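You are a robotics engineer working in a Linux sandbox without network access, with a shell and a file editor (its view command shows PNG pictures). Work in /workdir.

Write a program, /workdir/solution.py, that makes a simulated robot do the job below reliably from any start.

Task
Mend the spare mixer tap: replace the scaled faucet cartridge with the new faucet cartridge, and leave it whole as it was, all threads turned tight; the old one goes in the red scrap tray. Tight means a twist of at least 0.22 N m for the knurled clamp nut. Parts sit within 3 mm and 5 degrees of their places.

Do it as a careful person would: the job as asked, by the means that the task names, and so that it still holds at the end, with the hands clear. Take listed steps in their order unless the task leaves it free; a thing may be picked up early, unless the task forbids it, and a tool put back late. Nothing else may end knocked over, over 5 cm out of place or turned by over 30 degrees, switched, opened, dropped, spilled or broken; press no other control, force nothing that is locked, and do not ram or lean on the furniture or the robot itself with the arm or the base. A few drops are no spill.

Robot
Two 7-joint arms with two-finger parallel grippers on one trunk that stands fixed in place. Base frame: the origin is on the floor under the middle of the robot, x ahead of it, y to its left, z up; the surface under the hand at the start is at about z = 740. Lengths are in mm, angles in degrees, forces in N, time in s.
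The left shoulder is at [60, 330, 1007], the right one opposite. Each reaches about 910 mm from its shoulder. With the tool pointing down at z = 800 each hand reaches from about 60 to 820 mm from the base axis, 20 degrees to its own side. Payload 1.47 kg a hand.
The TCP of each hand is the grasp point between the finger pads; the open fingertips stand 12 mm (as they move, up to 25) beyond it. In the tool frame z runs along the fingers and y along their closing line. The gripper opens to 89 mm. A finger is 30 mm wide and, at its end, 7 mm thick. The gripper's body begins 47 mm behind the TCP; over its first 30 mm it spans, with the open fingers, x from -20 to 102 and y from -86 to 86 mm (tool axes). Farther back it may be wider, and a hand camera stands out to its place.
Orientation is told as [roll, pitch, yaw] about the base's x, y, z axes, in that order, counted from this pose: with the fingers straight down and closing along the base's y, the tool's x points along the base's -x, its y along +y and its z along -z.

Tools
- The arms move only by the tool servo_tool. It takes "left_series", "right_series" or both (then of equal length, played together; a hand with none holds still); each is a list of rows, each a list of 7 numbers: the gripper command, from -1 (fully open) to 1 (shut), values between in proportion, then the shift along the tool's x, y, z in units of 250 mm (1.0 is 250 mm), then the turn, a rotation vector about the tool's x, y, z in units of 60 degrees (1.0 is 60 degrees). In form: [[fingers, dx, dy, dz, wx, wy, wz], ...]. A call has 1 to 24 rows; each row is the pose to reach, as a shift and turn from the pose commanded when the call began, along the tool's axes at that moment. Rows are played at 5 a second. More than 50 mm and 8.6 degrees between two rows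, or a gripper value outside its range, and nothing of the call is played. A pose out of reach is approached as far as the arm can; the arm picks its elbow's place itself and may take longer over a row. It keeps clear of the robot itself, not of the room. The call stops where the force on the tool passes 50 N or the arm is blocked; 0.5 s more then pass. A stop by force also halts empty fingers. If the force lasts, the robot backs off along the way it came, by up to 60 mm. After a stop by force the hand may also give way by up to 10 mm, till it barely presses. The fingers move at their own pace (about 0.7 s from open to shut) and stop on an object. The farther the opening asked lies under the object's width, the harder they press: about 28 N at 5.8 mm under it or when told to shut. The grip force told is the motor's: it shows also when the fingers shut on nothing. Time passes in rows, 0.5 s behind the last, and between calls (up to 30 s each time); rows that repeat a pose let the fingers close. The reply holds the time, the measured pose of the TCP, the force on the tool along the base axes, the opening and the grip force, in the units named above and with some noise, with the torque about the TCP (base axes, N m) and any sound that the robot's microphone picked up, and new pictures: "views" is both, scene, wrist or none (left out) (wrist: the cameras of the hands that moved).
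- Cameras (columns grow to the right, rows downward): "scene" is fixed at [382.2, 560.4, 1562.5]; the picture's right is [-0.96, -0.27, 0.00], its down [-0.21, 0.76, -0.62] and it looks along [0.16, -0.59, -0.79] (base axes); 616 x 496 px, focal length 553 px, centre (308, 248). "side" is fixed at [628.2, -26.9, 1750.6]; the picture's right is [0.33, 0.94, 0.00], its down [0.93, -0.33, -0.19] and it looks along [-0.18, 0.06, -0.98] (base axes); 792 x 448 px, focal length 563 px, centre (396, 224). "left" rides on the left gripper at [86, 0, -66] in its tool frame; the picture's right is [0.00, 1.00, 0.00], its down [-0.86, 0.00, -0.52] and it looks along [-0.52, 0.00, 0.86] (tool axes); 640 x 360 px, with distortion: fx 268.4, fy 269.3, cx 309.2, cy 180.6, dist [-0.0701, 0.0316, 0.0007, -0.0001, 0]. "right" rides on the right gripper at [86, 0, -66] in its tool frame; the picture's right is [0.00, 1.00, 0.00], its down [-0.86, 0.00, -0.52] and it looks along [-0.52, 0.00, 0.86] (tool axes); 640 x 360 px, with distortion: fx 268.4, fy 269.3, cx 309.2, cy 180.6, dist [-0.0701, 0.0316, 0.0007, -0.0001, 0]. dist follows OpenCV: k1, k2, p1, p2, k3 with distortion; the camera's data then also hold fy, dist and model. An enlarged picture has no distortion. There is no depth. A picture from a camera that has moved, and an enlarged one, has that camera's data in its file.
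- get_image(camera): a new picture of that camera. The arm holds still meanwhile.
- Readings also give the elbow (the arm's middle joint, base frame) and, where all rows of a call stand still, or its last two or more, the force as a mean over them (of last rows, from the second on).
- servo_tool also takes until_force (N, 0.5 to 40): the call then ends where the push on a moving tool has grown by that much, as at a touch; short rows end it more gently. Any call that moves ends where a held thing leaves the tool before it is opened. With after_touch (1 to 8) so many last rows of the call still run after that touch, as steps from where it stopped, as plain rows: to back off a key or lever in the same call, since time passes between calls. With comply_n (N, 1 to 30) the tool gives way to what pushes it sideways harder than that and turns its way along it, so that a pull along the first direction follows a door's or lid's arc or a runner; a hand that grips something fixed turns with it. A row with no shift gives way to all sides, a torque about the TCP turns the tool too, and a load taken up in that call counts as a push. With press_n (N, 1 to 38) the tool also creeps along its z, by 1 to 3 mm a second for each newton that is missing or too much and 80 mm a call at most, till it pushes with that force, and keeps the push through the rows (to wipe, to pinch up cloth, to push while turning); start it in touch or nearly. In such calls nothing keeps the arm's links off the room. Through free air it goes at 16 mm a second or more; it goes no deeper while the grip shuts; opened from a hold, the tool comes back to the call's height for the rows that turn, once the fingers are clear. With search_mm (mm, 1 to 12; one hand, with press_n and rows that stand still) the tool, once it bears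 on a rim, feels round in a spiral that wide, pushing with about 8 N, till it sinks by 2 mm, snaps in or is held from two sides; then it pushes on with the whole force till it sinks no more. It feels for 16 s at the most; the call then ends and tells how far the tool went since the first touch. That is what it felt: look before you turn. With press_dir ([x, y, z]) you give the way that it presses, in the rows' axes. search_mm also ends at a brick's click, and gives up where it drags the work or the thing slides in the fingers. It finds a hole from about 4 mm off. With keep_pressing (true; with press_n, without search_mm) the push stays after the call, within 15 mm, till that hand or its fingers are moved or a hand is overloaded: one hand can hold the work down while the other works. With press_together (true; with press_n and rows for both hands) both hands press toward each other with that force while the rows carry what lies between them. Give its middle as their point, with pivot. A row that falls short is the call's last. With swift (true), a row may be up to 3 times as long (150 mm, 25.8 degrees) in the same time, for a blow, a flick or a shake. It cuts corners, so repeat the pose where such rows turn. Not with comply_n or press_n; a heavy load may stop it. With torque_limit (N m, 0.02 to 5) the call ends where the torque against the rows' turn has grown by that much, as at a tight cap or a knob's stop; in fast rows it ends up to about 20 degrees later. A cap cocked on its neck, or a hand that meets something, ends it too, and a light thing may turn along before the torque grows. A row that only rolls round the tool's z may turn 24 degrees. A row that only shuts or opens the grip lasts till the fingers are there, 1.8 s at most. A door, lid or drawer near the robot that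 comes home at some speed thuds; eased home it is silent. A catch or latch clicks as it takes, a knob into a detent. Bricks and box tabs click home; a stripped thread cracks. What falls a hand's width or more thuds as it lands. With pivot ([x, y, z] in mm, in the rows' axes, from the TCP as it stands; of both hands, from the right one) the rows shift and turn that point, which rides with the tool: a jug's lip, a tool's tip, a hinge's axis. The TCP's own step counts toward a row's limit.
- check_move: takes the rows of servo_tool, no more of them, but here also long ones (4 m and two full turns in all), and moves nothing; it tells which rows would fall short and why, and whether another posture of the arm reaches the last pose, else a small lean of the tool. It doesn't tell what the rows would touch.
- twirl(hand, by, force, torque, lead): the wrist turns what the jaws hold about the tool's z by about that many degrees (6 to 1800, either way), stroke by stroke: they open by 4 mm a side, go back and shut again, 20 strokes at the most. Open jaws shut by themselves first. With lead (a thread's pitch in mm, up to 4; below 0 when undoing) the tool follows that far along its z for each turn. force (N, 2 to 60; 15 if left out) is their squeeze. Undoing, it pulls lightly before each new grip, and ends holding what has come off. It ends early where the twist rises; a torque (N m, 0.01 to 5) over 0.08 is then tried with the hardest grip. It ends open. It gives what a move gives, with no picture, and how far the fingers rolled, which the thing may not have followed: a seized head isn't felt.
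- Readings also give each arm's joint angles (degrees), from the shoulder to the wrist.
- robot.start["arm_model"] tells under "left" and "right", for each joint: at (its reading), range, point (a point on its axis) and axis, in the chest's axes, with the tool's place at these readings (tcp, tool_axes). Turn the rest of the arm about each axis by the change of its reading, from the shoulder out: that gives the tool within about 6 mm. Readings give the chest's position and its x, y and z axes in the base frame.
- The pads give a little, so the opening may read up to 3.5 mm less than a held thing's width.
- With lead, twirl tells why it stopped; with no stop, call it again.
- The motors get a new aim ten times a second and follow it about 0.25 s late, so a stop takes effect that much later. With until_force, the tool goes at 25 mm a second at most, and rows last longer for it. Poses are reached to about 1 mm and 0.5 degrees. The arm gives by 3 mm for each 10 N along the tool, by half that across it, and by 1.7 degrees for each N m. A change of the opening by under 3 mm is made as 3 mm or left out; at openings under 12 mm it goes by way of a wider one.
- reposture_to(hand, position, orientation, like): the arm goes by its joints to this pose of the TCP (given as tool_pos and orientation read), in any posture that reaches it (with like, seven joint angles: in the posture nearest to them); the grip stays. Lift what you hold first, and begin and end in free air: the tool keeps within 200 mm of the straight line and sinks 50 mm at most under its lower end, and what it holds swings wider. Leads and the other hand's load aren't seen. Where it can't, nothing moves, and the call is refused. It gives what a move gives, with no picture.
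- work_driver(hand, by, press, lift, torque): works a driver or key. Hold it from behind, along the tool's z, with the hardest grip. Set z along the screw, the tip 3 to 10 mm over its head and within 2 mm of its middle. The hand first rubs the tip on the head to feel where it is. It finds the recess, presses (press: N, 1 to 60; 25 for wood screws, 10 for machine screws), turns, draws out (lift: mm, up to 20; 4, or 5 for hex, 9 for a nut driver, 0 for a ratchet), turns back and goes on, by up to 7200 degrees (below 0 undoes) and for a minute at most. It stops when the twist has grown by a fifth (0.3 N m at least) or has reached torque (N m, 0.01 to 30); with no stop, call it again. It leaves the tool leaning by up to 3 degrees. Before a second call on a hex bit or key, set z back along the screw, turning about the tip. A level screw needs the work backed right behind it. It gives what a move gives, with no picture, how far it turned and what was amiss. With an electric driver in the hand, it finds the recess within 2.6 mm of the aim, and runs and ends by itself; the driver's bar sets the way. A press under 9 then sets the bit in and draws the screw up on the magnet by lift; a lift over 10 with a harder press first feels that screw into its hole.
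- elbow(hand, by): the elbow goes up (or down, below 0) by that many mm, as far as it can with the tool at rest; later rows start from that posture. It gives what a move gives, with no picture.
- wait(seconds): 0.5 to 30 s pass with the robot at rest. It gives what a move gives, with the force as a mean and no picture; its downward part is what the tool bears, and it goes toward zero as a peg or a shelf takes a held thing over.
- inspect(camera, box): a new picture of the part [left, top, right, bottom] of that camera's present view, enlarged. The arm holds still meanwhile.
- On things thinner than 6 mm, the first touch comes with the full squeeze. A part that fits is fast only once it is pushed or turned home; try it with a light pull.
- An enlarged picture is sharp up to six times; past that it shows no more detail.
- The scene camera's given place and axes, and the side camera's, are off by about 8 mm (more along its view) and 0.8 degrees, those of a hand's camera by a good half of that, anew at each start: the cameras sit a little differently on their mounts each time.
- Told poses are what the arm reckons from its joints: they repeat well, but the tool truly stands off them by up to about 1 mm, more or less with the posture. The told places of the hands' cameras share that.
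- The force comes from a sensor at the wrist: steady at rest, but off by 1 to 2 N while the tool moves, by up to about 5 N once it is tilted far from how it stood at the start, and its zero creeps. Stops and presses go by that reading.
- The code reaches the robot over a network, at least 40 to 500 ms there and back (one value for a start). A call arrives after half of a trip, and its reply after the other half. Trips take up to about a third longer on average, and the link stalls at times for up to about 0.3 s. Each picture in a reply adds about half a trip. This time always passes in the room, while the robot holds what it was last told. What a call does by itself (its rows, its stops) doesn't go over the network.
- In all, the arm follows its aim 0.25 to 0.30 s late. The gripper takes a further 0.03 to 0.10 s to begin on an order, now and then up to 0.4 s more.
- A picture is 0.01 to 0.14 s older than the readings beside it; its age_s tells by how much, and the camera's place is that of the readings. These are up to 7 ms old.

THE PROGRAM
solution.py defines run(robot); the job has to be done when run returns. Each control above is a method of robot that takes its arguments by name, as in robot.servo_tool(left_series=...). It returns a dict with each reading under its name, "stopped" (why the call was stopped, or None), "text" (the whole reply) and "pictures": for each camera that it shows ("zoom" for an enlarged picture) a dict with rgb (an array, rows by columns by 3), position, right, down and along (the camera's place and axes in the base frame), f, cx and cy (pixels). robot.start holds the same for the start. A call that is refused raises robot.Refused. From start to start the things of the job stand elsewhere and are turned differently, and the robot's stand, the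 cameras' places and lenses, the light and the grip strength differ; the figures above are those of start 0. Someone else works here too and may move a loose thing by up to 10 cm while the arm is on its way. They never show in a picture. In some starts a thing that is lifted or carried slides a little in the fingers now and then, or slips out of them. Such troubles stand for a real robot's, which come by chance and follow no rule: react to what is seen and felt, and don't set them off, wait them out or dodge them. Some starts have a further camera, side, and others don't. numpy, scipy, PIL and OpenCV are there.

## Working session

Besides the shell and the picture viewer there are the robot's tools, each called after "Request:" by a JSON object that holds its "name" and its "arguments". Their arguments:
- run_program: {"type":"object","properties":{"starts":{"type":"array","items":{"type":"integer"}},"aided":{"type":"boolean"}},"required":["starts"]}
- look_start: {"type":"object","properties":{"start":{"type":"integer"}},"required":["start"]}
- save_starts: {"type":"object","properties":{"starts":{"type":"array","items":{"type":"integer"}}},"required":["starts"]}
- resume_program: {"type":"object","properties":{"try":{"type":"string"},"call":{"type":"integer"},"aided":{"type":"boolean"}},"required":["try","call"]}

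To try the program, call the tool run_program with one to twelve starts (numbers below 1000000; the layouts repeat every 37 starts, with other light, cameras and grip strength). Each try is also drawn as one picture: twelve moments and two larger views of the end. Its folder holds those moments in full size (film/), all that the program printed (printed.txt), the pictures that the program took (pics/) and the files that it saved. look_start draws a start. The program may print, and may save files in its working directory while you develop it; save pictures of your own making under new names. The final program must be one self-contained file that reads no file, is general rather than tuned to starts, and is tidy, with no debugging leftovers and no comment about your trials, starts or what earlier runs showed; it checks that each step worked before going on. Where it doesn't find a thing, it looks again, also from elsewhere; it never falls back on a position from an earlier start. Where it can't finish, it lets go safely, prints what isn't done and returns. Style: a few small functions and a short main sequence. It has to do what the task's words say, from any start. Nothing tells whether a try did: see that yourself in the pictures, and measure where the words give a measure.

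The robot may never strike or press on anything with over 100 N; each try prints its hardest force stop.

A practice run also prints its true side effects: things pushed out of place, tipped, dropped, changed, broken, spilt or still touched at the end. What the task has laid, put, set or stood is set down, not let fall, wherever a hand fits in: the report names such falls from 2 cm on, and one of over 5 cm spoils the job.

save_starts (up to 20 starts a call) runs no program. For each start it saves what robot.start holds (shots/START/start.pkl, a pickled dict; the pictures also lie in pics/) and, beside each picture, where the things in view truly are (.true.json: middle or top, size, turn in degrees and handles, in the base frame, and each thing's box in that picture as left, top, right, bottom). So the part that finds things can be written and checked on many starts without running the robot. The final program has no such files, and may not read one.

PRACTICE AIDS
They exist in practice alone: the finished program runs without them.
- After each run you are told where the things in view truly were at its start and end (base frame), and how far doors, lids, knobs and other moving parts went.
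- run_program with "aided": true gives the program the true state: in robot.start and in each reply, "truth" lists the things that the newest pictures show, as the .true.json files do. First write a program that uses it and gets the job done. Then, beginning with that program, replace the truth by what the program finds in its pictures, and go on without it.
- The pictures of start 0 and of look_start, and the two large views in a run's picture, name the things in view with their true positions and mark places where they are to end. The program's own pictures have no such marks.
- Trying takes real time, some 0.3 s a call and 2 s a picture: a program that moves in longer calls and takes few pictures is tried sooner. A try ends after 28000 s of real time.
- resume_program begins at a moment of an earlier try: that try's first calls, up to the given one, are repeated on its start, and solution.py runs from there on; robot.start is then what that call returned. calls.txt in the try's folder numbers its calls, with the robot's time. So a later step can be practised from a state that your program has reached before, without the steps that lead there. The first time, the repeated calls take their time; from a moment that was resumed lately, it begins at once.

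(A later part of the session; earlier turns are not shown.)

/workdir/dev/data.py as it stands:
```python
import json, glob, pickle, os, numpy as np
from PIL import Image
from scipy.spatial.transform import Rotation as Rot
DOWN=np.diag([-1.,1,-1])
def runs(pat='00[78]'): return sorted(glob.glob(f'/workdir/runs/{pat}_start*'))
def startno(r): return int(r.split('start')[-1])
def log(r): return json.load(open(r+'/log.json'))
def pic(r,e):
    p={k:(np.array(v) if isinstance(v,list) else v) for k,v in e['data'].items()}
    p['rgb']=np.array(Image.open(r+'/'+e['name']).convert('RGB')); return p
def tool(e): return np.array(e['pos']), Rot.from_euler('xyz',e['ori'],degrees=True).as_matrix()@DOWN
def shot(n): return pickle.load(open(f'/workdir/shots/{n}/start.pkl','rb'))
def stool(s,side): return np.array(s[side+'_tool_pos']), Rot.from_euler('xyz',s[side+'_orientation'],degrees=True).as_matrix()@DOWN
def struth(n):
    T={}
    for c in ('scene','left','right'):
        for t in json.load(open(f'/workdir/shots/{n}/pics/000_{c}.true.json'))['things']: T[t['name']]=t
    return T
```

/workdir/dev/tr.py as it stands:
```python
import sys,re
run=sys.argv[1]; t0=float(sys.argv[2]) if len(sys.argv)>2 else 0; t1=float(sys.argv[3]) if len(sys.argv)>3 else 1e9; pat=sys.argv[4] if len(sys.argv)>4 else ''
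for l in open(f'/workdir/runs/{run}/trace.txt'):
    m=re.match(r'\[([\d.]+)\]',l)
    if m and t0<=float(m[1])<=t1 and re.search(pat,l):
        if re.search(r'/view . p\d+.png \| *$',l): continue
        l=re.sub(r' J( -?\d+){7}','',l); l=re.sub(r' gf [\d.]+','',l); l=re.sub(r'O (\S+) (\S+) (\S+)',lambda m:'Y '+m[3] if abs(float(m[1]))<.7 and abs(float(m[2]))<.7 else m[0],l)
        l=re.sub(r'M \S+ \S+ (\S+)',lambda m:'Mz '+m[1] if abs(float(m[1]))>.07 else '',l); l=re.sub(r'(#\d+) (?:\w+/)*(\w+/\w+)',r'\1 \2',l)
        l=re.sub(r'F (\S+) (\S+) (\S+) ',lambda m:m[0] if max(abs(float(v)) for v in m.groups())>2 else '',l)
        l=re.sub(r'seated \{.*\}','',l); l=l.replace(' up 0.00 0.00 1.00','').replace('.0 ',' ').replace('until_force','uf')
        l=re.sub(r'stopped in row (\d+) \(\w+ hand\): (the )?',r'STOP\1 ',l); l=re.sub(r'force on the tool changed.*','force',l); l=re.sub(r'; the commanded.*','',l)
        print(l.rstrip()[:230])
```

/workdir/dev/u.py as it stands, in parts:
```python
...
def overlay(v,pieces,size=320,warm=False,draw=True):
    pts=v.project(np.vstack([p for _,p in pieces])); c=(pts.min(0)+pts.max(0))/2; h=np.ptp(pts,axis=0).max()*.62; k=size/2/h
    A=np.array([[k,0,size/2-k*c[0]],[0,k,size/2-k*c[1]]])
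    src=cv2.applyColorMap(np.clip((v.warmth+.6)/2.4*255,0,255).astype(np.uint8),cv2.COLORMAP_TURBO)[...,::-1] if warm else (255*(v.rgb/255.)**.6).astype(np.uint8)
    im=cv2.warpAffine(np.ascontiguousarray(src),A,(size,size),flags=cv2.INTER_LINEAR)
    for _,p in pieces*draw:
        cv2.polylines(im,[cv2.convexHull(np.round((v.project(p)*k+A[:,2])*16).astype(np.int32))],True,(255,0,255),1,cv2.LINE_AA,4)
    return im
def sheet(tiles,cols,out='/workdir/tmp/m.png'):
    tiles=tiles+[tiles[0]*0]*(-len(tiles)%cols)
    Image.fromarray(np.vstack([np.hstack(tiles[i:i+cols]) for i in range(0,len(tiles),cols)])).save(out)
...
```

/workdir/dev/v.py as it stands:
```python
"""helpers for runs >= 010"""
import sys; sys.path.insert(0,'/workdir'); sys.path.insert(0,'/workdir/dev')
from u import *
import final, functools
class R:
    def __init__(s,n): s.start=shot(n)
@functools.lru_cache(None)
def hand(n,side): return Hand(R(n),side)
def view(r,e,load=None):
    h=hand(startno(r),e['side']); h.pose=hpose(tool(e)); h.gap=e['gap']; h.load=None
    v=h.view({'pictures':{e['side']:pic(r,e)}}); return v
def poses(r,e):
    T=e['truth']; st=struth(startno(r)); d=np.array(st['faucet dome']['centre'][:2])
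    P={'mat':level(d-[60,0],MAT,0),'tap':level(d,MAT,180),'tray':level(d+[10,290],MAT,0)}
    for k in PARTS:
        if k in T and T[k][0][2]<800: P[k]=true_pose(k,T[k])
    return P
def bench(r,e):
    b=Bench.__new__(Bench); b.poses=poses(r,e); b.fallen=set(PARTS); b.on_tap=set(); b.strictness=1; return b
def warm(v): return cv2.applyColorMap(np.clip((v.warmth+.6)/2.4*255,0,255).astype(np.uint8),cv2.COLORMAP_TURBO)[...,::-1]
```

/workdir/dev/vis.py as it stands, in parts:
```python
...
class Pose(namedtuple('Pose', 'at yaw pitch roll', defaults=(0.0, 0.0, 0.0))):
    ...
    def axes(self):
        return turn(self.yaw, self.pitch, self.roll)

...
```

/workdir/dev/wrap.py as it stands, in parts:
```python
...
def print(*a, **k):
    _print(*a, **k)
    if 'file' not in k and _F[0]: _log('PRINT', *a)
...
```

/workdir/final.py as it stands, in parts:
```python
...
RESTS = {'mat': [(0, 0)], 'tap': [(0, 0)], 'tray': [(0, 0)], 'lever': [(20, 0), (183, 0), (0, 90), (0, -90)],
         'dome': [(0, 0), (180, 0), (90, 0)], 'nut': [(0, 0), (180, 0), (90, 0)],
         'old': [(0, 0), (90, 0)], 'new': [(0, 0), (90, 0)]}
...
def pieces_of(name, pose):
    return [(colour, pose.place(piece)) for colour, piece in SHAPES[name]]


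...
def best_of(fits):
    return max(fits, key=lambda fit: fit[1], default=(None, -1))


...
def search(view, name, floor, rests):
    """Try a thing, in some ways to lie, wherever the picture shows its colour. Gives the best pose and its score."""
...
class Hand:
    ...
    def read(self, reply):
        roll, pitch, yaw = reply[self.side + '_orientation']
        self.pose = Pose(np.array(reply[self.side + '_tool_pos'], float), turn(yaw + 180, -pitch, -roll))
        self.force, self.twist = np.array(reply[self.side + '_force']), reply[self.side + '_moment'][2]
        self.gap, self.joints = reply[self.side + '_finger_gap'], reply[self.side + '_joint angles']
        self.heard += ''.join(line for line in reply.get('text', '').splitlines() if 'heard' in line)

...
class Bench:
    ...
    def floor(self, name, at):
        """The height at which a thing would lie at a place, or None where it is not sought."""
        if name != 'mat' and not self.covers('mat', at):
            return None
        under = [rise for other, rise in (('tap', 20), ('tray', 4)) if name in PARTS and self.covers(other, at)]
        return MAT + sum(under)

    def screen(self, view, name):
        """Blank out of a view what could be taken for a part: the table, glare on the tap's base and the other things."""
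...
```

View /workdir/tmp/m.png

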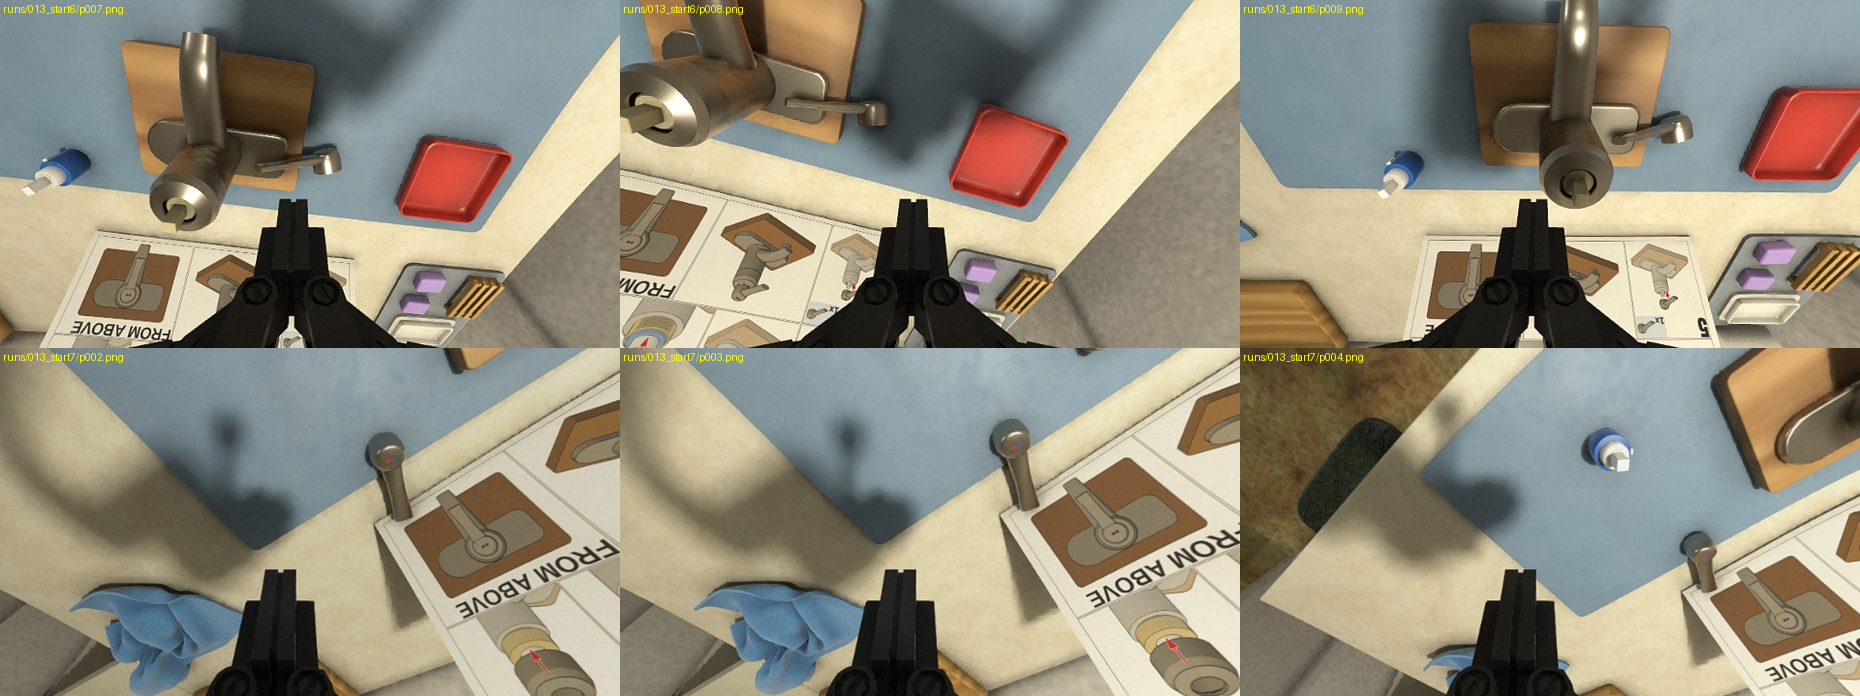

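```bash
cd /workdir && for s in 1 15 13 2; do echo == $s; python dev/tr.py 013_start$s 0 900 'PRINT|> spot (lever|nut|dome)|> verify|turned_over' | cut -c1-160 | awk 'NR<=26'; done
```

```text
== 1
[0.0] PRINT PLAN ['lever off across .7', 'dome on across .9']
[50.1] PRINT DROPPED lever off across .7
[50.1] PRINT remove lever: staged
[53.6]   > spot lever True p2 407.3 -254.9 774.7 yaw 155.5 up 0.05 0.00 -1.00 s0.80
[58.0]   > spot lever True p3 503.9 -298.8 754 yaw 154.5 up -0.34 0.00 0.94 s0.78
[105.4]   > spot dome True p5 488.7 -496.8 748 yaw -140.9 s0.64
[186.2]   > spot nut True p7 453.2 5 748 yaw -79.3 s0.80
[233.8]   > verify new p13 574.8 -383.1 748 yaw 169.9
[238.4]   > verify new p14 575.3 -381.8 748 yaw 169.9
[269.8]   > spot nut True p16 453 4.9 748 yaw -79.3 s0.78
[273.6]   > verify nut p17 451.3 6.4 748 yaw -79.3
[277.1]   > verify nut p18 450.4 6.2 748 yaw -79.3
[381.6]   > spot dome True p21 488.3 -496.7 748 yaw -140.9 s0.65
[385.2]   > verify dome p22 490.3 -496.2 748 yaw -140.9
[388.7]   > verify dome p23 489.6 -493.8 748 yaw -140.9
[433.9]   > spot lever True p26 506.5 -299.8 754 yaw 154.2 up -0.34 0.00 0.94 s0.82
[460.0] PRINT fit lever: there was no room to take it
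[471.5]   > spot lever True p28 505.9 -300.2 754 yaw 154 up -0.34 0.00 0.94 s0.83
[496.7] PRINT fit lever: there was no room to take it
[508.2]   > spot lever True p30 506 -300.2 754 yaw 153.8 up -0.34 0.00 0.94 s0.83
[532.9] PRINT fit lever: there was no room to take it
[544.4]   > spot lever True p32 505 -300.7 754 yaw 153.2 up -0.34 0.00 0.94 s0.84
[569.0] PRINT fit lever: there was no room to take it
[580.5]   > spot lever True p34 505.7 -301.2 754 yaw 153.2 up -0.34 0.00 0.94 s0.84
[603.2] PRINT fit lever: there was no room to take it
[614.8]   > spot lever True p36 506 -301.2 754 yaw 153.5 up -0.34 0.00 0.94 s0.84
== 15
[0.0] PRINT PLAN ['lever off shove -20,-105', 'dome on across 1']
[44.6]   > spot lever True p2 579.9 -241.4 754 yaw 161.6 up -0.34 0.00 0.94 s0.87
[61.8] PRINT SHOVED lever
[67.9]   > spot lever True p3 558.4 -179.8 754 yaw -146 up -0.34 0.00 0.94 s0.79
[72.0]   > spot lever True p4 557.6 -180.8 754 yaw -146.5 up -0.34 0.00 0.94 s0.77
[114.1]   > spot dome True p6 584 -390.6 748 yaw -126.4 s0.62
[195.4]   > spot nut True p8 545.1 -290.4 748 yaw -115.5 s0.70
[244.6]   > verify old p12 447.6 109.8 748 yaw 113.2
[248.1]   > verify old p13 447.6 109.7 748 yaw 113.4
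[281.5]   > verify new p18 458.4 -328.1 748 yaw 91.1
[285.0]   > verify new p19 458.6 -326.7 748 yaw 91.1
[323.3]   > spot nut True p21 545.5 -290.1 748 yaw -115.5 s0.68
[327.1]   > verify nut p22 544.9 -289.3 748 yaw -115.5
[330.5]   > verify nut p23 544.9 -289.3 748 yaw -115.5
[434.4]   > spot dome True p26 583.9 -389.4 748 yaw -126.4 s0.61
[438.1]   > verify dome p27 586 -389.6 748 yaw -126.4
[442.7]   > verify dome p28 584 -388.6 748 yaw -126.4
[453.7] PRINT DROPPED dome on across 1
[453.7] PRINT fit dome: staged
[456.0]   > spot dome False p29
[458.7]   > spot dome False p30
[461.7]   > spot dome False p31
[465.9]   > spot dome False p32
[468.9]   > spot dome False p33
[477.9]   > spot dome False p34
[481.0]   > spot dome False p35
== 13
[0.0] PRINT PLAN ['lever off across .8', 'nut on across .6']
[50.2] PRINT DROPPED lever off across .8
[50.2] PRINT remove lever: staged
[53.9]   > spot lever True p2 566.6 -281.8 774.7 yaw 176 up 0.05 -0.00 -1.00 s0.84
[58.9]   > spot lever True p3 674.6 -289.4 754 yaw 176 up -0.34 0.00 0.94 s0.70
[104.7]   > spot dome True p5 658.5 -409.8 748 yaw -127.4 s0.63
[184.1]   > spot nut True p7 558.5 -367.8 748 yaw -124 s0.71
[238.2]   > verify old p11 575 55.4 748 yaw 129.7
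[243.2]   > verify old p12 575.5 55.4 748 yaw 132.7
[289.6]   > verify new p19 707.6 -269.2 748 yaw -62.1
[293.1]   > verify new p20 708.3 -270.1 748 yaw -62.1
[324.3]   > spot nut True p22 557.4 -368 748 yaw -124 s0.69
[328.1]   > verify nut p23 556.6 -366.5 748 yaw -124.0
[332.7]   > verify nut p24 555.2 -365.6 748 yaw -124.0
[348.9] PRINT DROPPED nut on across .6
[348.9] PRINT fit nut: staged
[350.5]   > spot nut True p25 646.5 -256.8 764 yaw 0 up -0.00 0.00 -1.00 s0.58
[352.5]   > spot nut True p26 645.7 -257.1 764 yaw 0 up -0.00 0.00 -1.00 s0.54
[352.5] PRINT fit nut: there was no room to take it
[361.1]   > spot nut True p28 645.9 -256.6 764 yaw 0 up -0.00 0.00 -1.00 s0.43
[379.4] PRINT fit nut: there was no room to take it
[387.8]   > spot nut True p30 708.5 -244.8 764 yaw 0 up -0.00 0.00 -1.00 s0.60
[390.1]   > spot nut True p31 709.4 -245.7 764 yaw 0 up -0.00 0.00 -1.00 s0.64
[397.3]   > verify nut p32 706.9 -240.7 764 yaw 0 up -0.00 0.00 -1.00
[399.2] #212 turned_over/jaws r 1  P 709.8 -246.1 817.3 Y 90.1  gap 0 |
[401.9] #213 turned_over/feel r 10 uf=4 P 707.4 -239.5 781 Y 90.1  gap 0 |
== 2
[0.0] PRINT PLAN ['lever off rise .5', 'nut on across .95']
[33.4] PRINT DROPPED lever off rise .5
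[33.4] PRINT remove lever: staged
[34.8]   > spot lever False p2
[41.0]   > spot lever True p3 562.6 -155 774 yaw -134 up -0.34 0.00 0.94 s0.55
[45.7]   > spot lever True p4 458.1 6.7 765.5 yaw 43.5 up 0.00 1.00 0.00 s0.68
[92.0]   > spot dome True p6 535.8 -444.1 748 yaw -133.4 s0.64
[173.2]   > spot nut True p8 636.5 -364.1 748 yaw -123.5 s0.67
[225.8]   > verify old p12 478.7 118.5 748 yaw 108.4
[230.8]   > verify old p13 480.2 119.1 748 yaw 108.9
[281.7]   > verify new p20 567.9 -292.4 748 yaw -18.7
[285.4]   > verify new p21 569.1 -293.4 748 yaw -18.7
[316.1]   > spot nut True p23 636.7 -365.1 748 yaw -123.5 s0.67
[320.2]   > verify nut p24 636.4 -363.2 748 yaw -123.5
[325.1]   > verify nut p25 635.9 -362.7 748 yaw -123.5
[335.1] PRINT DROPPED nut on across .95
[335.1] PRINT fit nut: staged
[337.1]   > spot nut True p26 633.5 -228.2 771.2 yaw 108.3 up -1.00 0.00 0.00 s0.63
[339.9]   > spot nut True p27 636.1 -227 764 yaw 0 up -0.00 0.00 -1.00 s0.58
[347.5]   > verify nut p28 629.4 -221 764 yaw 0 up -0.00 0.00 -1.00
[349.6] #183 turned_over/jaws r 1  P 635.7 -227.4 818 Y 105.4  gap 0 |
[350.8] #184 turned_over/feel r 10 uf=4 P 635.3 -227.3 817.1 Y 105.4  gap 0 |  nut:633 -231 769 y18 t145 STOP3 force
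[350.8]   > turned_over nut True 629.4 -221 748 yaw 180.0
[350.8] PRINT fit nut: there was no room to take it
[363.2]   > spot nut True p30 637.5 -232.1 764 yaw 0 up -0.00 0.00 -1.00 s0.66
[371.5]   > verify nut p31 628.9 -227.5 764 yaw 0 up -0.00 0.00 -1.00
```

```bash
cd /workdir && cat > dev/drops.py <<'E'
import sys,re,glob
sys.path.insert(0,'/workdir/dev')
from data import *
for run in sys.argv[1:]:
  for f in sorted(glob.glob(f'/workdir/runs/{run}_start*/trace.txt')):
    n=int(f.split('/')[-2].split('start')[1]); L=open(f).read().split('\n')
    tap=np.array(struth(n%37)['faucet dome']['centre'][:2])
    for i,l in enumerate(L):
        if 'PRINT DROPPED' in l:
            name=l.split()[3]
            prev=[k for k in L[:i] if re.search(r' P \S+ \S+ \S+ O',k)]
            P=np.array([float(v) for v in re.search(r' P (\S+) (\S+) (\S+)',prev[-1]).groups()])-[*tap,748]
            seen=[]
            for k in L[i-2:i+12]:
                m=re.search(rf' {name}:(\S+) (\S+) (\S+) y(\S+) t(\S+)',k)
                if m: seen.append(f"({float(m[1])-tap[0]:.0f},{float(m[2])-tap[1]:.0f},{float(m[3])-748:.0f} y{m[4]} t{m[5]})")
            print(f.split('/')[-2],l,P.round(),*seen[-2:])
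E
python dev/drops.py 012 013; python dev/tr.py 013_start15 450 900 'PRINT|dome:' | cut -c1-200 | head -20;  python dev/tr.py 013_start2 335 640 'PRINT|nut:|tap:|> ' | cut -c1-170 | head -90
```

```text
[451.4] #241 travel/move r 12  P 558.6 -70.1 970.6 Y -36.4  gap 54.1 |  dome:560 -71 961 y-36 t1
[452.4] #242 travel/jaws r 1  P 558.7 -70.3 970.7 Y -36.4  gap 66.5 |  dome:558 -70 870 y-41 t0
[453.7] PRINT DROPPED dome on across 1
[453.7] PRINT fit dome: staged
[501.6] PRINT fit dome: cannot see the dome
[530.7] #286 take_off/feel r 11 uf=25 P 558.8 -69.2 918.7 Y -90.1  gap 55.7 |  dome:559 -70 910 y-40 t0
[532.7] #287 rise/move r 3  P 558.3 -69.2 969.5 Y -90.1  gap 55.7 |  dome:558 -70 961 y-40 t0
[534.2] #288 travel/stroke r 4  P 558.2 -68.8 969.5 Y -2.3  gap 55.7 |  dome:559 -69 961 y47 t0
[536.9] #289 travel/move r 10  P 506.3 -329.6 969.5 Y -29.8  gap 55.7 |  dome:507 -330 961 y20 t0
[538.6] #290 travel/move r 5  P 507.4 -329.3 842.5 Y -30.2  gap 55.7 |  dome:507 -329 834 y19 t0
[543.2] #291 put_down/feel r 22 uf=4 P 506.8 -329.3 772.7 Y -30.2  gap 55.7 |  dome:507 -329 765 y20 t0 STOP20 force
[544.3] #292 open_for/jaws r 1  P 506.8 -329.3 772.7 Y -30.2  gap 79.6 |  dome:507 -329 764 y20 t0
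[573.2] #311 shut/jaws r 1  P 505.4 -328.7 773 Y -29.4  gap 55.9 |  dome:507 -330 765 y20 t0
[574.2] #312 open_for/jaws r 1  P 505.4 -328.7 773 Y -29.4  gap 80 |  dome:507 -330 764 y20 t0
[577.6] #314 shut/jaws r 1  P 505.4 -329 772.8 Y -119.4  gap 55.7 |  dome:505 -329 765 y20 t0
[579.8] #315 rise/move r 8  P 504.9 -329.4 969.6 Y -119.4  gap 55.7 |  dome:505 -329 961 y20 t0
[582.5] #316 travel/unfold r 0  P 556.2 -70.4 1050.2 Y -2.4  gap 55.7 |  dome:556 -71 1042 y137 t0
[584.0] #317 travel/move r 4  P 557.8 -70 970.1 Y -2.6  gap 55.7 |  dome:558 -70 962 y137 t0
[589.3] #318 set_on/feel r 24 uf=4 P 558.6 -69.1 878.2 Y -2.5  gap 55.7 |  dome:559 -69 870 y137 t0 STOP23 force
[601.5] #325 press_home/press r 10 press_n=26 P 559.4 -69.1 910.2 O 0.1 -0.8 -0.1 F -8.2 -5.2 26.7  gap 22.1 |  new:560 -69 868 y-90 t0 nut:559 -70 863 y97 t0 dome:559 -70 869 y137 t0 tap:524 -70 807 
[335.1] PRINT DROPPED nut on across .95
[335.1] PRINT fit nut: staged
[337.1]   > spot nut True p26 633.5 -228.2 771.2 yaw 108.3 up -1.00 0.00 0.00 s0.63
[339.9]   > spot nut True p27 636.1 -227 764 yaw 0 up -0.00 0.00 -1.00 s0.58
[347.5]   > verify nut p28 629.4 -221 764 yaw 0 up -0.00 0.00 -1.00
[350.8] #184 turned_over/feel r 10 uf=4 P 635.3 -227.3 817.1 Y 105.4  gap 0 |  nut:633 -231 769 y18 t145 STOP3 force
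[350.8]   > turned_over nut True 629.4 -221 748 yaw 180.0
[350.8] PRINT fit nut: there was no room to take it
[360.8]   > spot tap True p29 607.8 -120.5 748 yaw -179 s0.94
[363.2]   > spot nut True p30 637.5 -232.1 764 yaw 0 up -0.00 0.00 -1.00 s0.66
[371.5]   > verify nut p31 628.9 -227.5 764 yaw 0 up -0.00 0.00 -1.00
[376.3] #198 turned_over/move r 2  P 637.3 -232.3 817.1 Y 105.2  gap 0 |  nut:633 -231 768 y19 t145
[376.3]   > turned_over nut True 628.9 -227.5 748 yaw 180.0
[376.3] PRINT fit nut: there was no room to take it
[386.4]   > spot tap True p32 608 -121.5 748 yaw -179.5 s0.94
[388.8]   > spot nut True p33 637 -231.9 764 yaw 0 up -0.00 0.00 -1.00 s0.67
[397.4]   > verify nut p34 628.5 -227.9 764 yaw 0 up -0.00 0.00 -1.00
[402.2]   > turned_over nut True 628.5 -227.9 748 yaw 180.0
[402.2] PRINT fit nut: there was no room to take it
[412.2]   > spot tap True p35 608.5 -120.5 748 yaw -179.5 s0.94
[414.5]   > spot nut True p36 636.9 -232.1 764 yaw 0 up -0.00 0.00 -1.00 s0.67
[423.1]   > verify nut p37 630.2 -226.6 764 yaw 0 up -0.00 0.00 -1.00
[426.7] #225 turned_over/feel r 10 uf=4 P 636 -231.1 813 Y 105.2  gap 0 |  nut:633 -231 769 y19 t145 STOP4 force
[427.9] #226 turned_over/move r 2  P 636.3 -231.8 817.7 Y 105.2  gap 0 |  nut:633 -231 768 y19 t145
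[427.9]   > turned_over nut True 630.2 -226.6 748 yaw 180.0
[430.7]   > verify nut p38 631 -229.6 748 yaw 180.0
[435.6]   > verify nut p39 627 -225.7 748 yaw 180.0
[439.2] #234 shut/jaws r 1  P 632.6 -225.3 777.6 O -1.2 0.4 104.6 F 11.4 1 1.7 Mz -0.21 gap 50.4 |  new:606 -121 868 y-92 t0 nut:635 -231 769 y19 t143 tap:570 -120 807 y-
[440.4] #235 grip/shut r 2  P 632.7 -225.4 777.5 O -0.8 0.4 104.8 F 3.3 -1.3 4.9 Mz -0.08 gap 50.4 |  nut:635 -232 769 y19 t143
[444.0] #237 rise/move r 8  P 631.8 -225.6 965.2 O 0.7 -0.3 104.9  gap 50.4 |  new:605 -121 868 y-92 t0 nut:633 -231 956 y19 t143 tap:569 -120 807 y-92 t0
[447.0] #238 travel/stroke r 11  P 632.9 -225.1 965.4 O 0.1 0.8 -17  gap 50.4 |  nut:627 -223 957 y-102 t144
[448.8] #239 travel/move r 5  P 604.3 -120.3 969 Y -5.7  gap 50.4 |  nut:598 -119 960 y-91 t143
[450.0] #240 travel/move r 2  P 604.5 -120.2 970.7 Y -6.2  gap 50.4 |  nut:598 -119 962 y-92 t143
[454.9] #241 set_on/feel r 24 uf=4 P 605.8 -119.7 892.1 Y -6.2  gap 49.9 |  nut:599 -119 884 y-87 t153 STOP21 force
[456.7] #242 set_on/press r 5 press_n=8 P 607 -120.4 888.4 Y -6.2 F -0.4 -2.3 5.9  gap 48.8 |  nut:600 -119 882 y-86 t157
[458.3] #243 open_for/jaws r 1  P 606.9 -120.5 888.4 Y -6.2  gap 73.3 |  nut:605 -121 876 y-87 t180
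[459.9]   > spot tap True p40 603.6 -122.2 748 yaw 178.5 s0.95
[467.6]   > feel_top nut 13.1  axis 608.1 -120.3 748 yaw 178.5
[467.6] PRINT fit nut: it is not down on its seat
[469.0]   > spot tap True p41 603.5 -121.8 748 yaw 178.5 s0.95
[475.4]   > feel_top nut 13  axis 608.1 -120.3 748 yaw 178.5
[475.4] PRINT fit nut: it is not down on its seat
[476.8]   > spot tap True p42 603.4 -122.2 748 yaw 178.5 s0.96
[483.2]   > feel_top nut 13.2  axis 603.4 -122.2 748 yaw 178.5
[489.4] #260 shut/jaws r 1  P 603.3 -122.1 893.2 Y -1.8  gap 48 |  new:605 -122 868 y-92 t0 nut:605 -122 876 y-88 t179
[494.3] #263 shut/jaws r 1  P 603.3 -122 893.1 Y -91.7  gap 48 |  nut:603 -122 876 y-88 t180
[495.6] #264 take_off/unscrew r 3  P 603.1 -122.1 896 Y -91.7  gap 48 |  nut:603 -122 879 y-88 t180
[498.5] #265 take_off/feel r 10 uf=25 P 603.1 -122.1 936.3 Y -91.7  gap 48 |  nut:603 -122 919 y-88 t180
[500.8] #266 rise/move r 3  P 603.1 -122.1 969.7 Y -91.7  gap 17.9 |  new:605 -122 868 y-95 t0 nut:604 -122 876 y-103 t180 STOP3 held thing left the tool
[500.8] PRINT fit nut: the fingers are empty
[502.4]   > spot nut False p43
[505.1]   > spot nut False p44
[508.3]   > spot nut False p45
[512.1]   > spot nut False p46
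[516.5]   > spot nut False p47
[521.2]   > spot nut False p48
[524.1]   > spot nut False p49
[532.4]   > spot nut False p50
[535.4]   > spot nut False p51
[541.2]   > spot nut False p52
[544.2]   > spot nut False p53
[544.2] PRINT fit nut: cannot see the nut
[551.1]   > spot tap True p54 603.5 -122.1 748 yaw 178.5 s0.95
[558.9]   > feel_top nut 13.2  axis 603.3 -122 748 yaw 178.5
[571.5] #307 take_off/unscrew r 3  P 603.7 -122.4 896.2 Y -91.7  gap 48.8 |  nut:604 -122 879 y-103 t180
[574.3] #308 take_off/feel r 10 uf=25 P 603.5 -122.7 936.3 Y -91.7  gap 48.8 |  nut:604 -122 919 y-103 t180
[576.4] #309 rise/move r 3  P 603.6 -122.8 969.6 Y -91.7  gap 48.8 |  nut:604 -122 952 y-103 t180
[578.0] #310 travel/stroke r 4  P 603.6 -122.9 969.3 Y -9.3  gap 48.8 |  nut:603 -123 952 y-21 t180
[580.1] #311 travel/move r 7  P 557.6 -303.8 970.1 Y -26.5  gap 48.8 |  nut:558 -303 953 y-38 t180
[581.9] #312 travel/move r 5  P 557.1 -302.5 843.1 Y -27  gap 48.8 |  nut:557 -302 826 y-38 t180
[586.7] #313 put_down/feel r 22 uf=4 P 557.4 -303.6 773.6 Y -27  gap 48.8 |  nut:557 -303 756 y-38 t180 STOP20 force
[590.3]   > spot nut True p55 558.5 -305 764 yaw 0 up -0.00 0.00 -1.00 s0.70
[593.4]   > spot tap True p56 603.7 -122.6 748 yaw 178.5 s0.96
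[596.2]   > spot nut True p57 557.9 -304.8 764 yaw 0 up -0.00 0.00 -1.00 s0.70
[600.2]   > verify nut p58 557.7 -303.6 764 yaw 0 up -0.00 0.00 -1.00
[606.5]   > turned_over nut False 557.7 -303.6 764 yaw 0 up -0.00 0.00 -1.00
[611.3]   > verify nut p59 557.6 -303.4 764 yaw 0 up -0.00 0.00 -1.00
[619.7] #334 shut/jaws r 1  P 557.6 -302.8 773.4 Y -120.1  gap 48.3 |  nut:558 -303 756 y-38 t180
[622.0] #335 rise/move r 8  P 557.4 -303.7 970.2 Y -120.1  gap 48.3 |  nut:558 -303 953 y-38 t180
[624.8] #336 hand_over/unfold r 0  P 509.9 3.7 1050.3 Y 6.5  gap 48.3 |  nut:510 4 1033 y88 t180
[630.3] #337 hand_over/move r 24  P 507.4 -4.6 1056.2 O 39.6 45.9 -40.8  gap 48.3 |  nut:507 10 1047 y13 t122
[633.9] #338 hand_over/move r 14  P 504.3 -8.3 1059.6 O -90.6 84.9 179 Mz 0.14 gap 48.3 |  nut:504 9 1059 y-1 t90
[635.3] #339 open_for/jaws l 1  P 299.8 420.6 1019.7 Y 44.8  gap 73.3 |  nut:504 9 1060 y-1 t90Traceback (most recent call last):
  File "/workdir/dev/drops.py", line 10, in <module>
    name=l.split()[3]
         ~~~~~~~~~^^^
IndexError: list index out of range
```

```bash
cd /workdir && sed -i "s/name=l.split()\[3\]/name=(l.split()+['x'])[3]/" dev/drops.py && python dev/drops.py 012 013 | cut -c1-200; for s in 15 13 2; do python dev/tr.py 013_start$s 600 900 'PRINT' | cut -c1-200; echo; done; python dev/tr.py 013_start13 350 900 'PRINT|> spot (nut|lever)|turned' | cut -c1-150
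```

```text
012_start11 [41.6] PRINT DROPPED [ -72. -211.  222.]
012_start11 [224.1] PRINT DROPPED [ -99. -260.  222.]
012_start11 [445.9] PRINT DROPPED [ -77. -115.  221.]
012_start11 [567.6] PRINT DROPPED [ -90. -217.  222.]
012_start11 [638.7] PRINT DROPPED [-97. 171. 222.]
012_start2 [33.1] PRINT DROPPED [  0.  -1. 214.]
012_start4 [33.3] PRINT DROPPED [-15. -50. 222.]
012_start4 [415.6] PRINT DROPPED [  3. -60. 222.]
012_start4 [723.1] PRINT DROPPED [  3. -59. 222.]
012_start5 [422.8] PRINT DROPPED [  0.   1. 222.]
012_start5 [618.6] PRINT DROPPED [  0.  -0. 222.]
012_start5 [790.5] PRINT DROPPED [-17.  95. 222.]
012_start6 [72.6] PRINT DROPPED [  57. -193.  135.]
012_start6 [222.0] PRINT DROPPED [-57. -77. 222.]
012_start6 [321.3] PRINT DROPPED [  0.   2. 206.]
012_start6 [652.2] PRINT DROPPED [-67. -92. 222.]
012_start6 [735.7] PRINT DROPPED [  1.  35. 222.]
012_start8 [32.8] PRINT DROPPED [ -4.   0. 222.]
012_start9 [50.3] PRINT DROPPED [ -66. -158.  223.]
012_start9 [177.2] PRINT DROPPED [-45. -94. 222.]
012_start9 [266.3] PRINT DROPPED [-38. -93. 222.]
012_start9 [469.5] PRINT DROPPED [  0.   0. 222.]
013_start0 [35.6] PRINT DROPPED lever off across .9 [  28. -294.  223.] (14,-167,14 y-122 t51) (9,-177,9 y-121 t20)
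013_start1 [50.1] PRINT DROPPED lever off across .7 [ -62. -184.  222.] (-89,-114,15 y63 t162) (-87,-110,12 y64 t177)
013_start13 [50.2] PRINT DROPPED lever off across .8 [ -39. -225.  222.] (-72,-165,13 y87 t174) (-72,-164,12 y87 t177)
013_start13 [348.9] PRINT DROPPED nut on across .6 [-61. -98. 222.] (-66,-134,14 y-84 t164)
013_start15 [453.7] PRINT DROPPED dome on across 1 [  1.  -0. 223.] (0,0,122 y-41 t0)
013_start17 [176.4] PRINT DROPPED nut off across .3 [  3. -93. 222.] (-1,-139,8 y-49 t180)
013_start17 [661.6] PRINT DROPPED lever on across .8 [ -8. -44. 222.] (-82,-99,35 y25 t123) (-101,-103,15 y75 t104)
013_start2 [33.4] PRINT DROPPED lever off rise .5 [ -1.   0. 215.] (-91,140,35 y127 t144) (-113,143,12 y125 t177)
013_start2 [335.1] PRINT DROPPED nut on across .95 [  2. -12. 222.] (24,-105,23 y13 t135)
013_start3 [198.3] PRINT DROPPED old off across .5 [-66. 149. 222.] (-110,117,18 y-48 t90)
013_start3 [520.1] PRINT DROPPED lever on across .3 [  25. -238.  221.] (-41,-311,12 y95 t177)
013_start4 [74.3] PRINT DROPPED dome off across .5 [   6. -148.  222.] (6,-150,16 y-7 t0)
013_start5 [182.1] PRINT DROPPED old off across .6 [-78. 180. 222.] (-28,174,17 y-104 t90)
013_start6 [66.1] PRINT DROPPED lever off across .45 [-56.  82. 223.] (7,77,46 y-133 t154) (3,96,34 y131 t105)
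013_start9 [48.9] PRINT DROPPED lever off across .6 [ -31. -195.  222.] (-36,-163,13 y72 t176) (-36,-163,12 y72 t177)
013_start9 [96.8] PRINT DROPPED dome off across .35 [ -24. -107.  221.] (-29,-122,25 y0 t2)
[637.5] PRINT fit lever: there was no room to take it
[669.1] PRINT fit lever: there was no room to take it
[700.7] PRINT fit lever: there was no room to take it
[732.6] PRINT fit lever: there was no room to take it
[764.8] PRINT fit lever: there was no room to take it
[797.3] PRINT fit lever: there was no room to take it
[830.4] PRINT fit lever: there was no room to take it
[862.6] PRINT fit lever: there was no room to take it

[803.8] PRINT fit lever: there was no room to take it
[846.5] PRINT fit lever: there was no room to take it
[878.5] PRINT fit lever: it is not where it was


[350.5]   > spot nut True p25 646.5 -256.8 764 yaw 0 up -0.00 0.00 -1.00 s0.58
[352.5]   > spot nut True p26 645.7 -257.1 764 yaw 0 up -0.00 0.00 -1.00 s0.54
[352.5] PRINT fit nut: there was no room to take it
[361.1]   > spot nut True p28 645.9 -256.6 764 yaw 0 up -0.00 0.00 -1.00 s0.43
[379.4] PRINT fit nut: there was no room to take it
[387.8]   > spot nut True p30 708.5 -244.8 764 yaw 0 up -0.00 0.00 -1.00 s0.60
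[390.1]   > spot nut True p31 709.4 -245.7 764 yaw 0 up -0.00 0.00 -1.00 s0.64
[399.2] #212 turned_over/jaws r 1  P 709.8 -246.1 817.3 Y 90.1  gap 0 |
[401.9] #213 turned_over/feel r 10 uf=4 P 707.4 -239.5 781 Y 90.1  gap 0 |
[403.2] #214 turned_over/move r 3  P 709.1 -247.9 816.6 Y 90.1  gap 0 |
[403.2]   > turned_over nut False 706.9 -240.7 764 yaw 0 up -0.00 0.00 -1.00
[489.9]   > spot nut True p34 579.5 92.4 748 yaw 0 s0.78
[500.2]   > spot nut True p35 581.5 92.9 748 yaw 0 s0.74
[505.9] #255 turned_over/jaws r 1  P 581.7 93.2 818.1 Y 15.4  gap 0 |
[508.7] #256 turned_over/feel r 10 uf=4 P 579.6 92.7 788.6 Y 15.4  gap 0 |  STOP10 force
[509.9] #257 turned_over/move r 2  P 581.8 93.2 818.2 Y 15.4  gap 0 |
[509.9]   > turned_over nut False 579.3 92.6 748 yaw 0.0
[669.0]   > spot lever True p45 679.4 -291.8 754 yaw 174 up -0.34 0.00 0.94 s0.80
[677.1]   > turned_over lever True 671.7 -289.5 774.7 yaw -6 up 0.05 0.00 -1.00
[764.9]   > spot lever True p49 546.1 108.6 774.7 yaw -175.5 up 0.05 -0.00 -1.00 s0.78
[775.0]   > spot lever True p50 549.4 109.6 774.7 yaw -176.5 up 0.05 -0.00 -1.00 s0.78
[781.9]   > turned_over lever True 541.5 102.7 754 yaw 5.5 up -0.34 0.00 0.94
[803.8] PRINT fit lever: there was no room to take it
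[814.1]   > spot lever True p53 532.7 115.2 774.7 yaw -173.5 up 0.05 -0.00 -1.00 s0.74
[824.2]   > turned_over lever True 528.8 111.9 754 yaw 6.7 up -0.34 0.00 0.94
[846.5] PRINT fit lever: there was no room to take it
[857.0]   > spot lever True p56 530 90.6 774.7 yaw 127.5 up 0.05 0.00 -1.00 s0.72
[867.0]   > turned_over lever True 520.1 85.8 754 yaw -50.5 up -0.34 0.00 0.94
[878.5] PRINT fit lever: it is not where it was
```

```bash
cd /workdir && cat > dev/v9.py <<'E'
from v import *
tiles=[]
for r,name,pics in (('013_start1','lever',(2,3,26)),('013_start13','lever',(2,3,45,49,50,53,56)),('013_start15','lever',(3,4)),('013_start2','lever',(3,4)),('013_start17','lever',(37,38,39)),('013_start6','lever',(7,8,9)),('013_start7','lever',(2,4)),('013_start2','nut',(26,27))):
    r='/workdir/runs/'+r; L=log(r)
    for i in pics:
        e=L[i]; b=bench(r,e); b.poses.pop(name,None); v=view(r,e); b.screen(v,name); t=time.time()
        out=[search(v,name,lambda at:b.floor(name,at),[q]) for q in RESTS[name]]
        p,s=best_of(out)
        print(r[-11:],name,i,[round(s,2) for _,s in out],p and (p.at.round(),round(p.upright,1),p.axes[:2,0].round(1)),e['truth'][name],round(time.time()-t,1))
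        if p:
            im=overlay(v,pieces_of(name,p),230); cv2.putText(im,f'{r[-7:]} {i} {s:.2f}',(2,12),0,.45,(255,255,0)); tiles.append(im)
sheet(tiles,8)
E
cd dev && python v9.py
```

```text
/013_start1 lever 2 [0.8, 0.8, 0.53, 0.51] (array([ 407., -255.,  775.]), np.float64(-1.0), array([ 0.9, -0.4])) [[471.0, -280.0, 760.0], 64.0, 177] 2.4
/013_start1 lever 3 [0.78, 0.69, 0.49, 0.49] (array([ 504., -299.,  754.]), np.float64(0.9), array([-0.8,  0.4])) [[471.0, -280.0, 760.0], 64.0, 177] 3.8
/013_start1 lever 26 [0.82, 0.77, 0.47, 0.43] (array([ 506., -300.,  754.]), np.float64(0.9), array([-0.8,  0.4])) [[471.0, -280.0, 760.0], 64.0, 177] 2.4
013_start13 lever 2 [0.83, 0.84, 0.52, 0.42] (array([ 567., -282.,  775.]), np.float64(-1.0), array([ 1. , -0.1])) [[636.0, -284.0, 760.0], 87.0, 177] 2.6
013_start13 lever 3 [0.7, 0.64, 0.52, 0.52] (array([ 675., -289.,  754.]), np.float64(0.9), array([-0.9,  0.1])) [[636.0, -284.0, 760.0], 87.0, 177] 2.7
013_start13 lever 45 [0.8, 0.77, 0.54, 0.53] (array([ 679., -292.,  754.]), np.float64(0.9), array([-0.9,  0.1])) [[639.0, -286.0, 760.0], 85.0, 177] 2.3
013_start13 lever 49 [0.73, 0.78, 0.45, 0.45] (array([546., 109., 775.]), np.float64(-1.0), array([1. , 0.1])) [[581.0, 112.0, 757.0], 95.0, 19] 3.2
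013_start13 lever 50 [0.74, 0.77, 0.41, 0.46] (array([550., 109., 775.]), np.float64(-1.0), array([1. , 0.1])) [[581.0, 112.0, 757.0], 95.0, 19] 3.5
013_start13 lever 53 [0.73, 0.74, 0.44, 0.49] (array([533., 115., 775.]), np.float64(-1.0), array([1. , 0.1])) [[563.0, 120.0, 757.0], 96.0, 20] 3.6
013_start13 lever 56 [0.69, 0.72, 0.51, 0.53] (array([530.,  91., 775.]), np.float64(-1.0), array([ 0.6, -0.8])) [[548.0, 63.0, 757.0], 36.0, 20] 3.6
013_start15 lever 3 [0.79, 0.75, 0.45, 0.4] (array([ 558., -180.,  754.]), np.float64(0.9), array([-0.8, -0.5])) [[530.0, -201.0, 757.0], -57.0, 20] 3.0
013_start15 lever 4 [0.77, 0.71, 0.51, 0.49] (array([ 558., -181.,  754.]), np.float64(0.9), array([-0.8, -0.5])) [[530.0, -201.0, 757.0], -57.0, 20] 4.5
/013_start2 lever 3 [0.55, 0.55, 0.39, 0.39] (array([ 563., -155.,  774.]), np.float64(0.9), array([-0.7, -0.7])) [[495.0, 23.0, 760.0], 125.0, 177] 1.9
/013_start2 lever 4 [0.68, 0.66, 0.68, 0.6] (array([458.,   7., 766.]), np.float64(0.0), array([0.7, 0.7])) [[495.0, 23.0, 760.0], 125.0, 177] 2.8
013_start17 lever 37 [0.44, 0.45, 0.53, 0.54] (array([470., -67., 766.]), np.float64(0.0), array([ 0.9, -0.5])) [[507.0, -73.0, 763.0], 75.0, 104] 3.8
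013_start17 lever 38 [0.31, 0.3, 0.53, 0.49] (array([534., -99., 766.]), np.float64(0.0), array([-0.9,  0.4])) [[507.0, -73.0, 763.0], 75.0, 104] 4.2
013_start17 lever 39 [0.25, 0.26, 0.25, 0.26] (array([523., -70., 775.]), np.float64(-1.0), array([1. , 0.1])) [[507.0, -73.0, 763.0], 75.0, 104] 2.0
/013_start6 lever 7 [0.31, 0.32, 0.32, 0.32] (array([678., 161., 766.]), np.float64(0.0), array([ 0.2, -1. ])) [[661.0, 126.0, 782.0], 131.0, 105] 2.9
/013_start6 lever 8 [0.31, 0.34, 0.35, 0.34] (array([674., 161., 766.]), np.float64(0.0), array([ 0.2, -1. ])) [[661.0, 126.0, 782.0], 131.0, 105] 2.4
/013_start6 lever 9 [0.29, 0.29, 0.33, 0.29] (array([679., 164., 766.]), np.float64(0.0), array([ 0.2, -1. ])) [[661.0, 126.0, 782.0], 131.0, 105] 2.9
/013_start7 lever 2 [0.22, 0.23, 0.2, 0.22] (array([ 691., -306.,  775.]), np.float64(-1.0), array([0.7, 0.7])) [[715.0, -313.0, 759.0], 78.0, 13] 1.5
/013_start7 lever 4 [0.15, 0.17, 0.2, 0.18] (array([ 555., -202.,  766.]), np.float64(0.0), array([1. , 0.1])) [[715.0, -313.0, 759.0], 78.0, 13] 2.1
/013_start2 nut 26 [0.4, 0.4, 0.63] (array([ 634., -228.,  771.]), np.float64(0.0), array([-0.,  0.])) [[632.0, -225.0, 771.0], 13.0, 135] 0.7
/013_start2 nut 27 [0.54, 0.58, 0.5] (array([ 636., -227.,  764.]), np.float64(-1.0), array([-1.,  0.])) [[632.0, -225.0, 771.0], 13.0, 135] 0.6
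```

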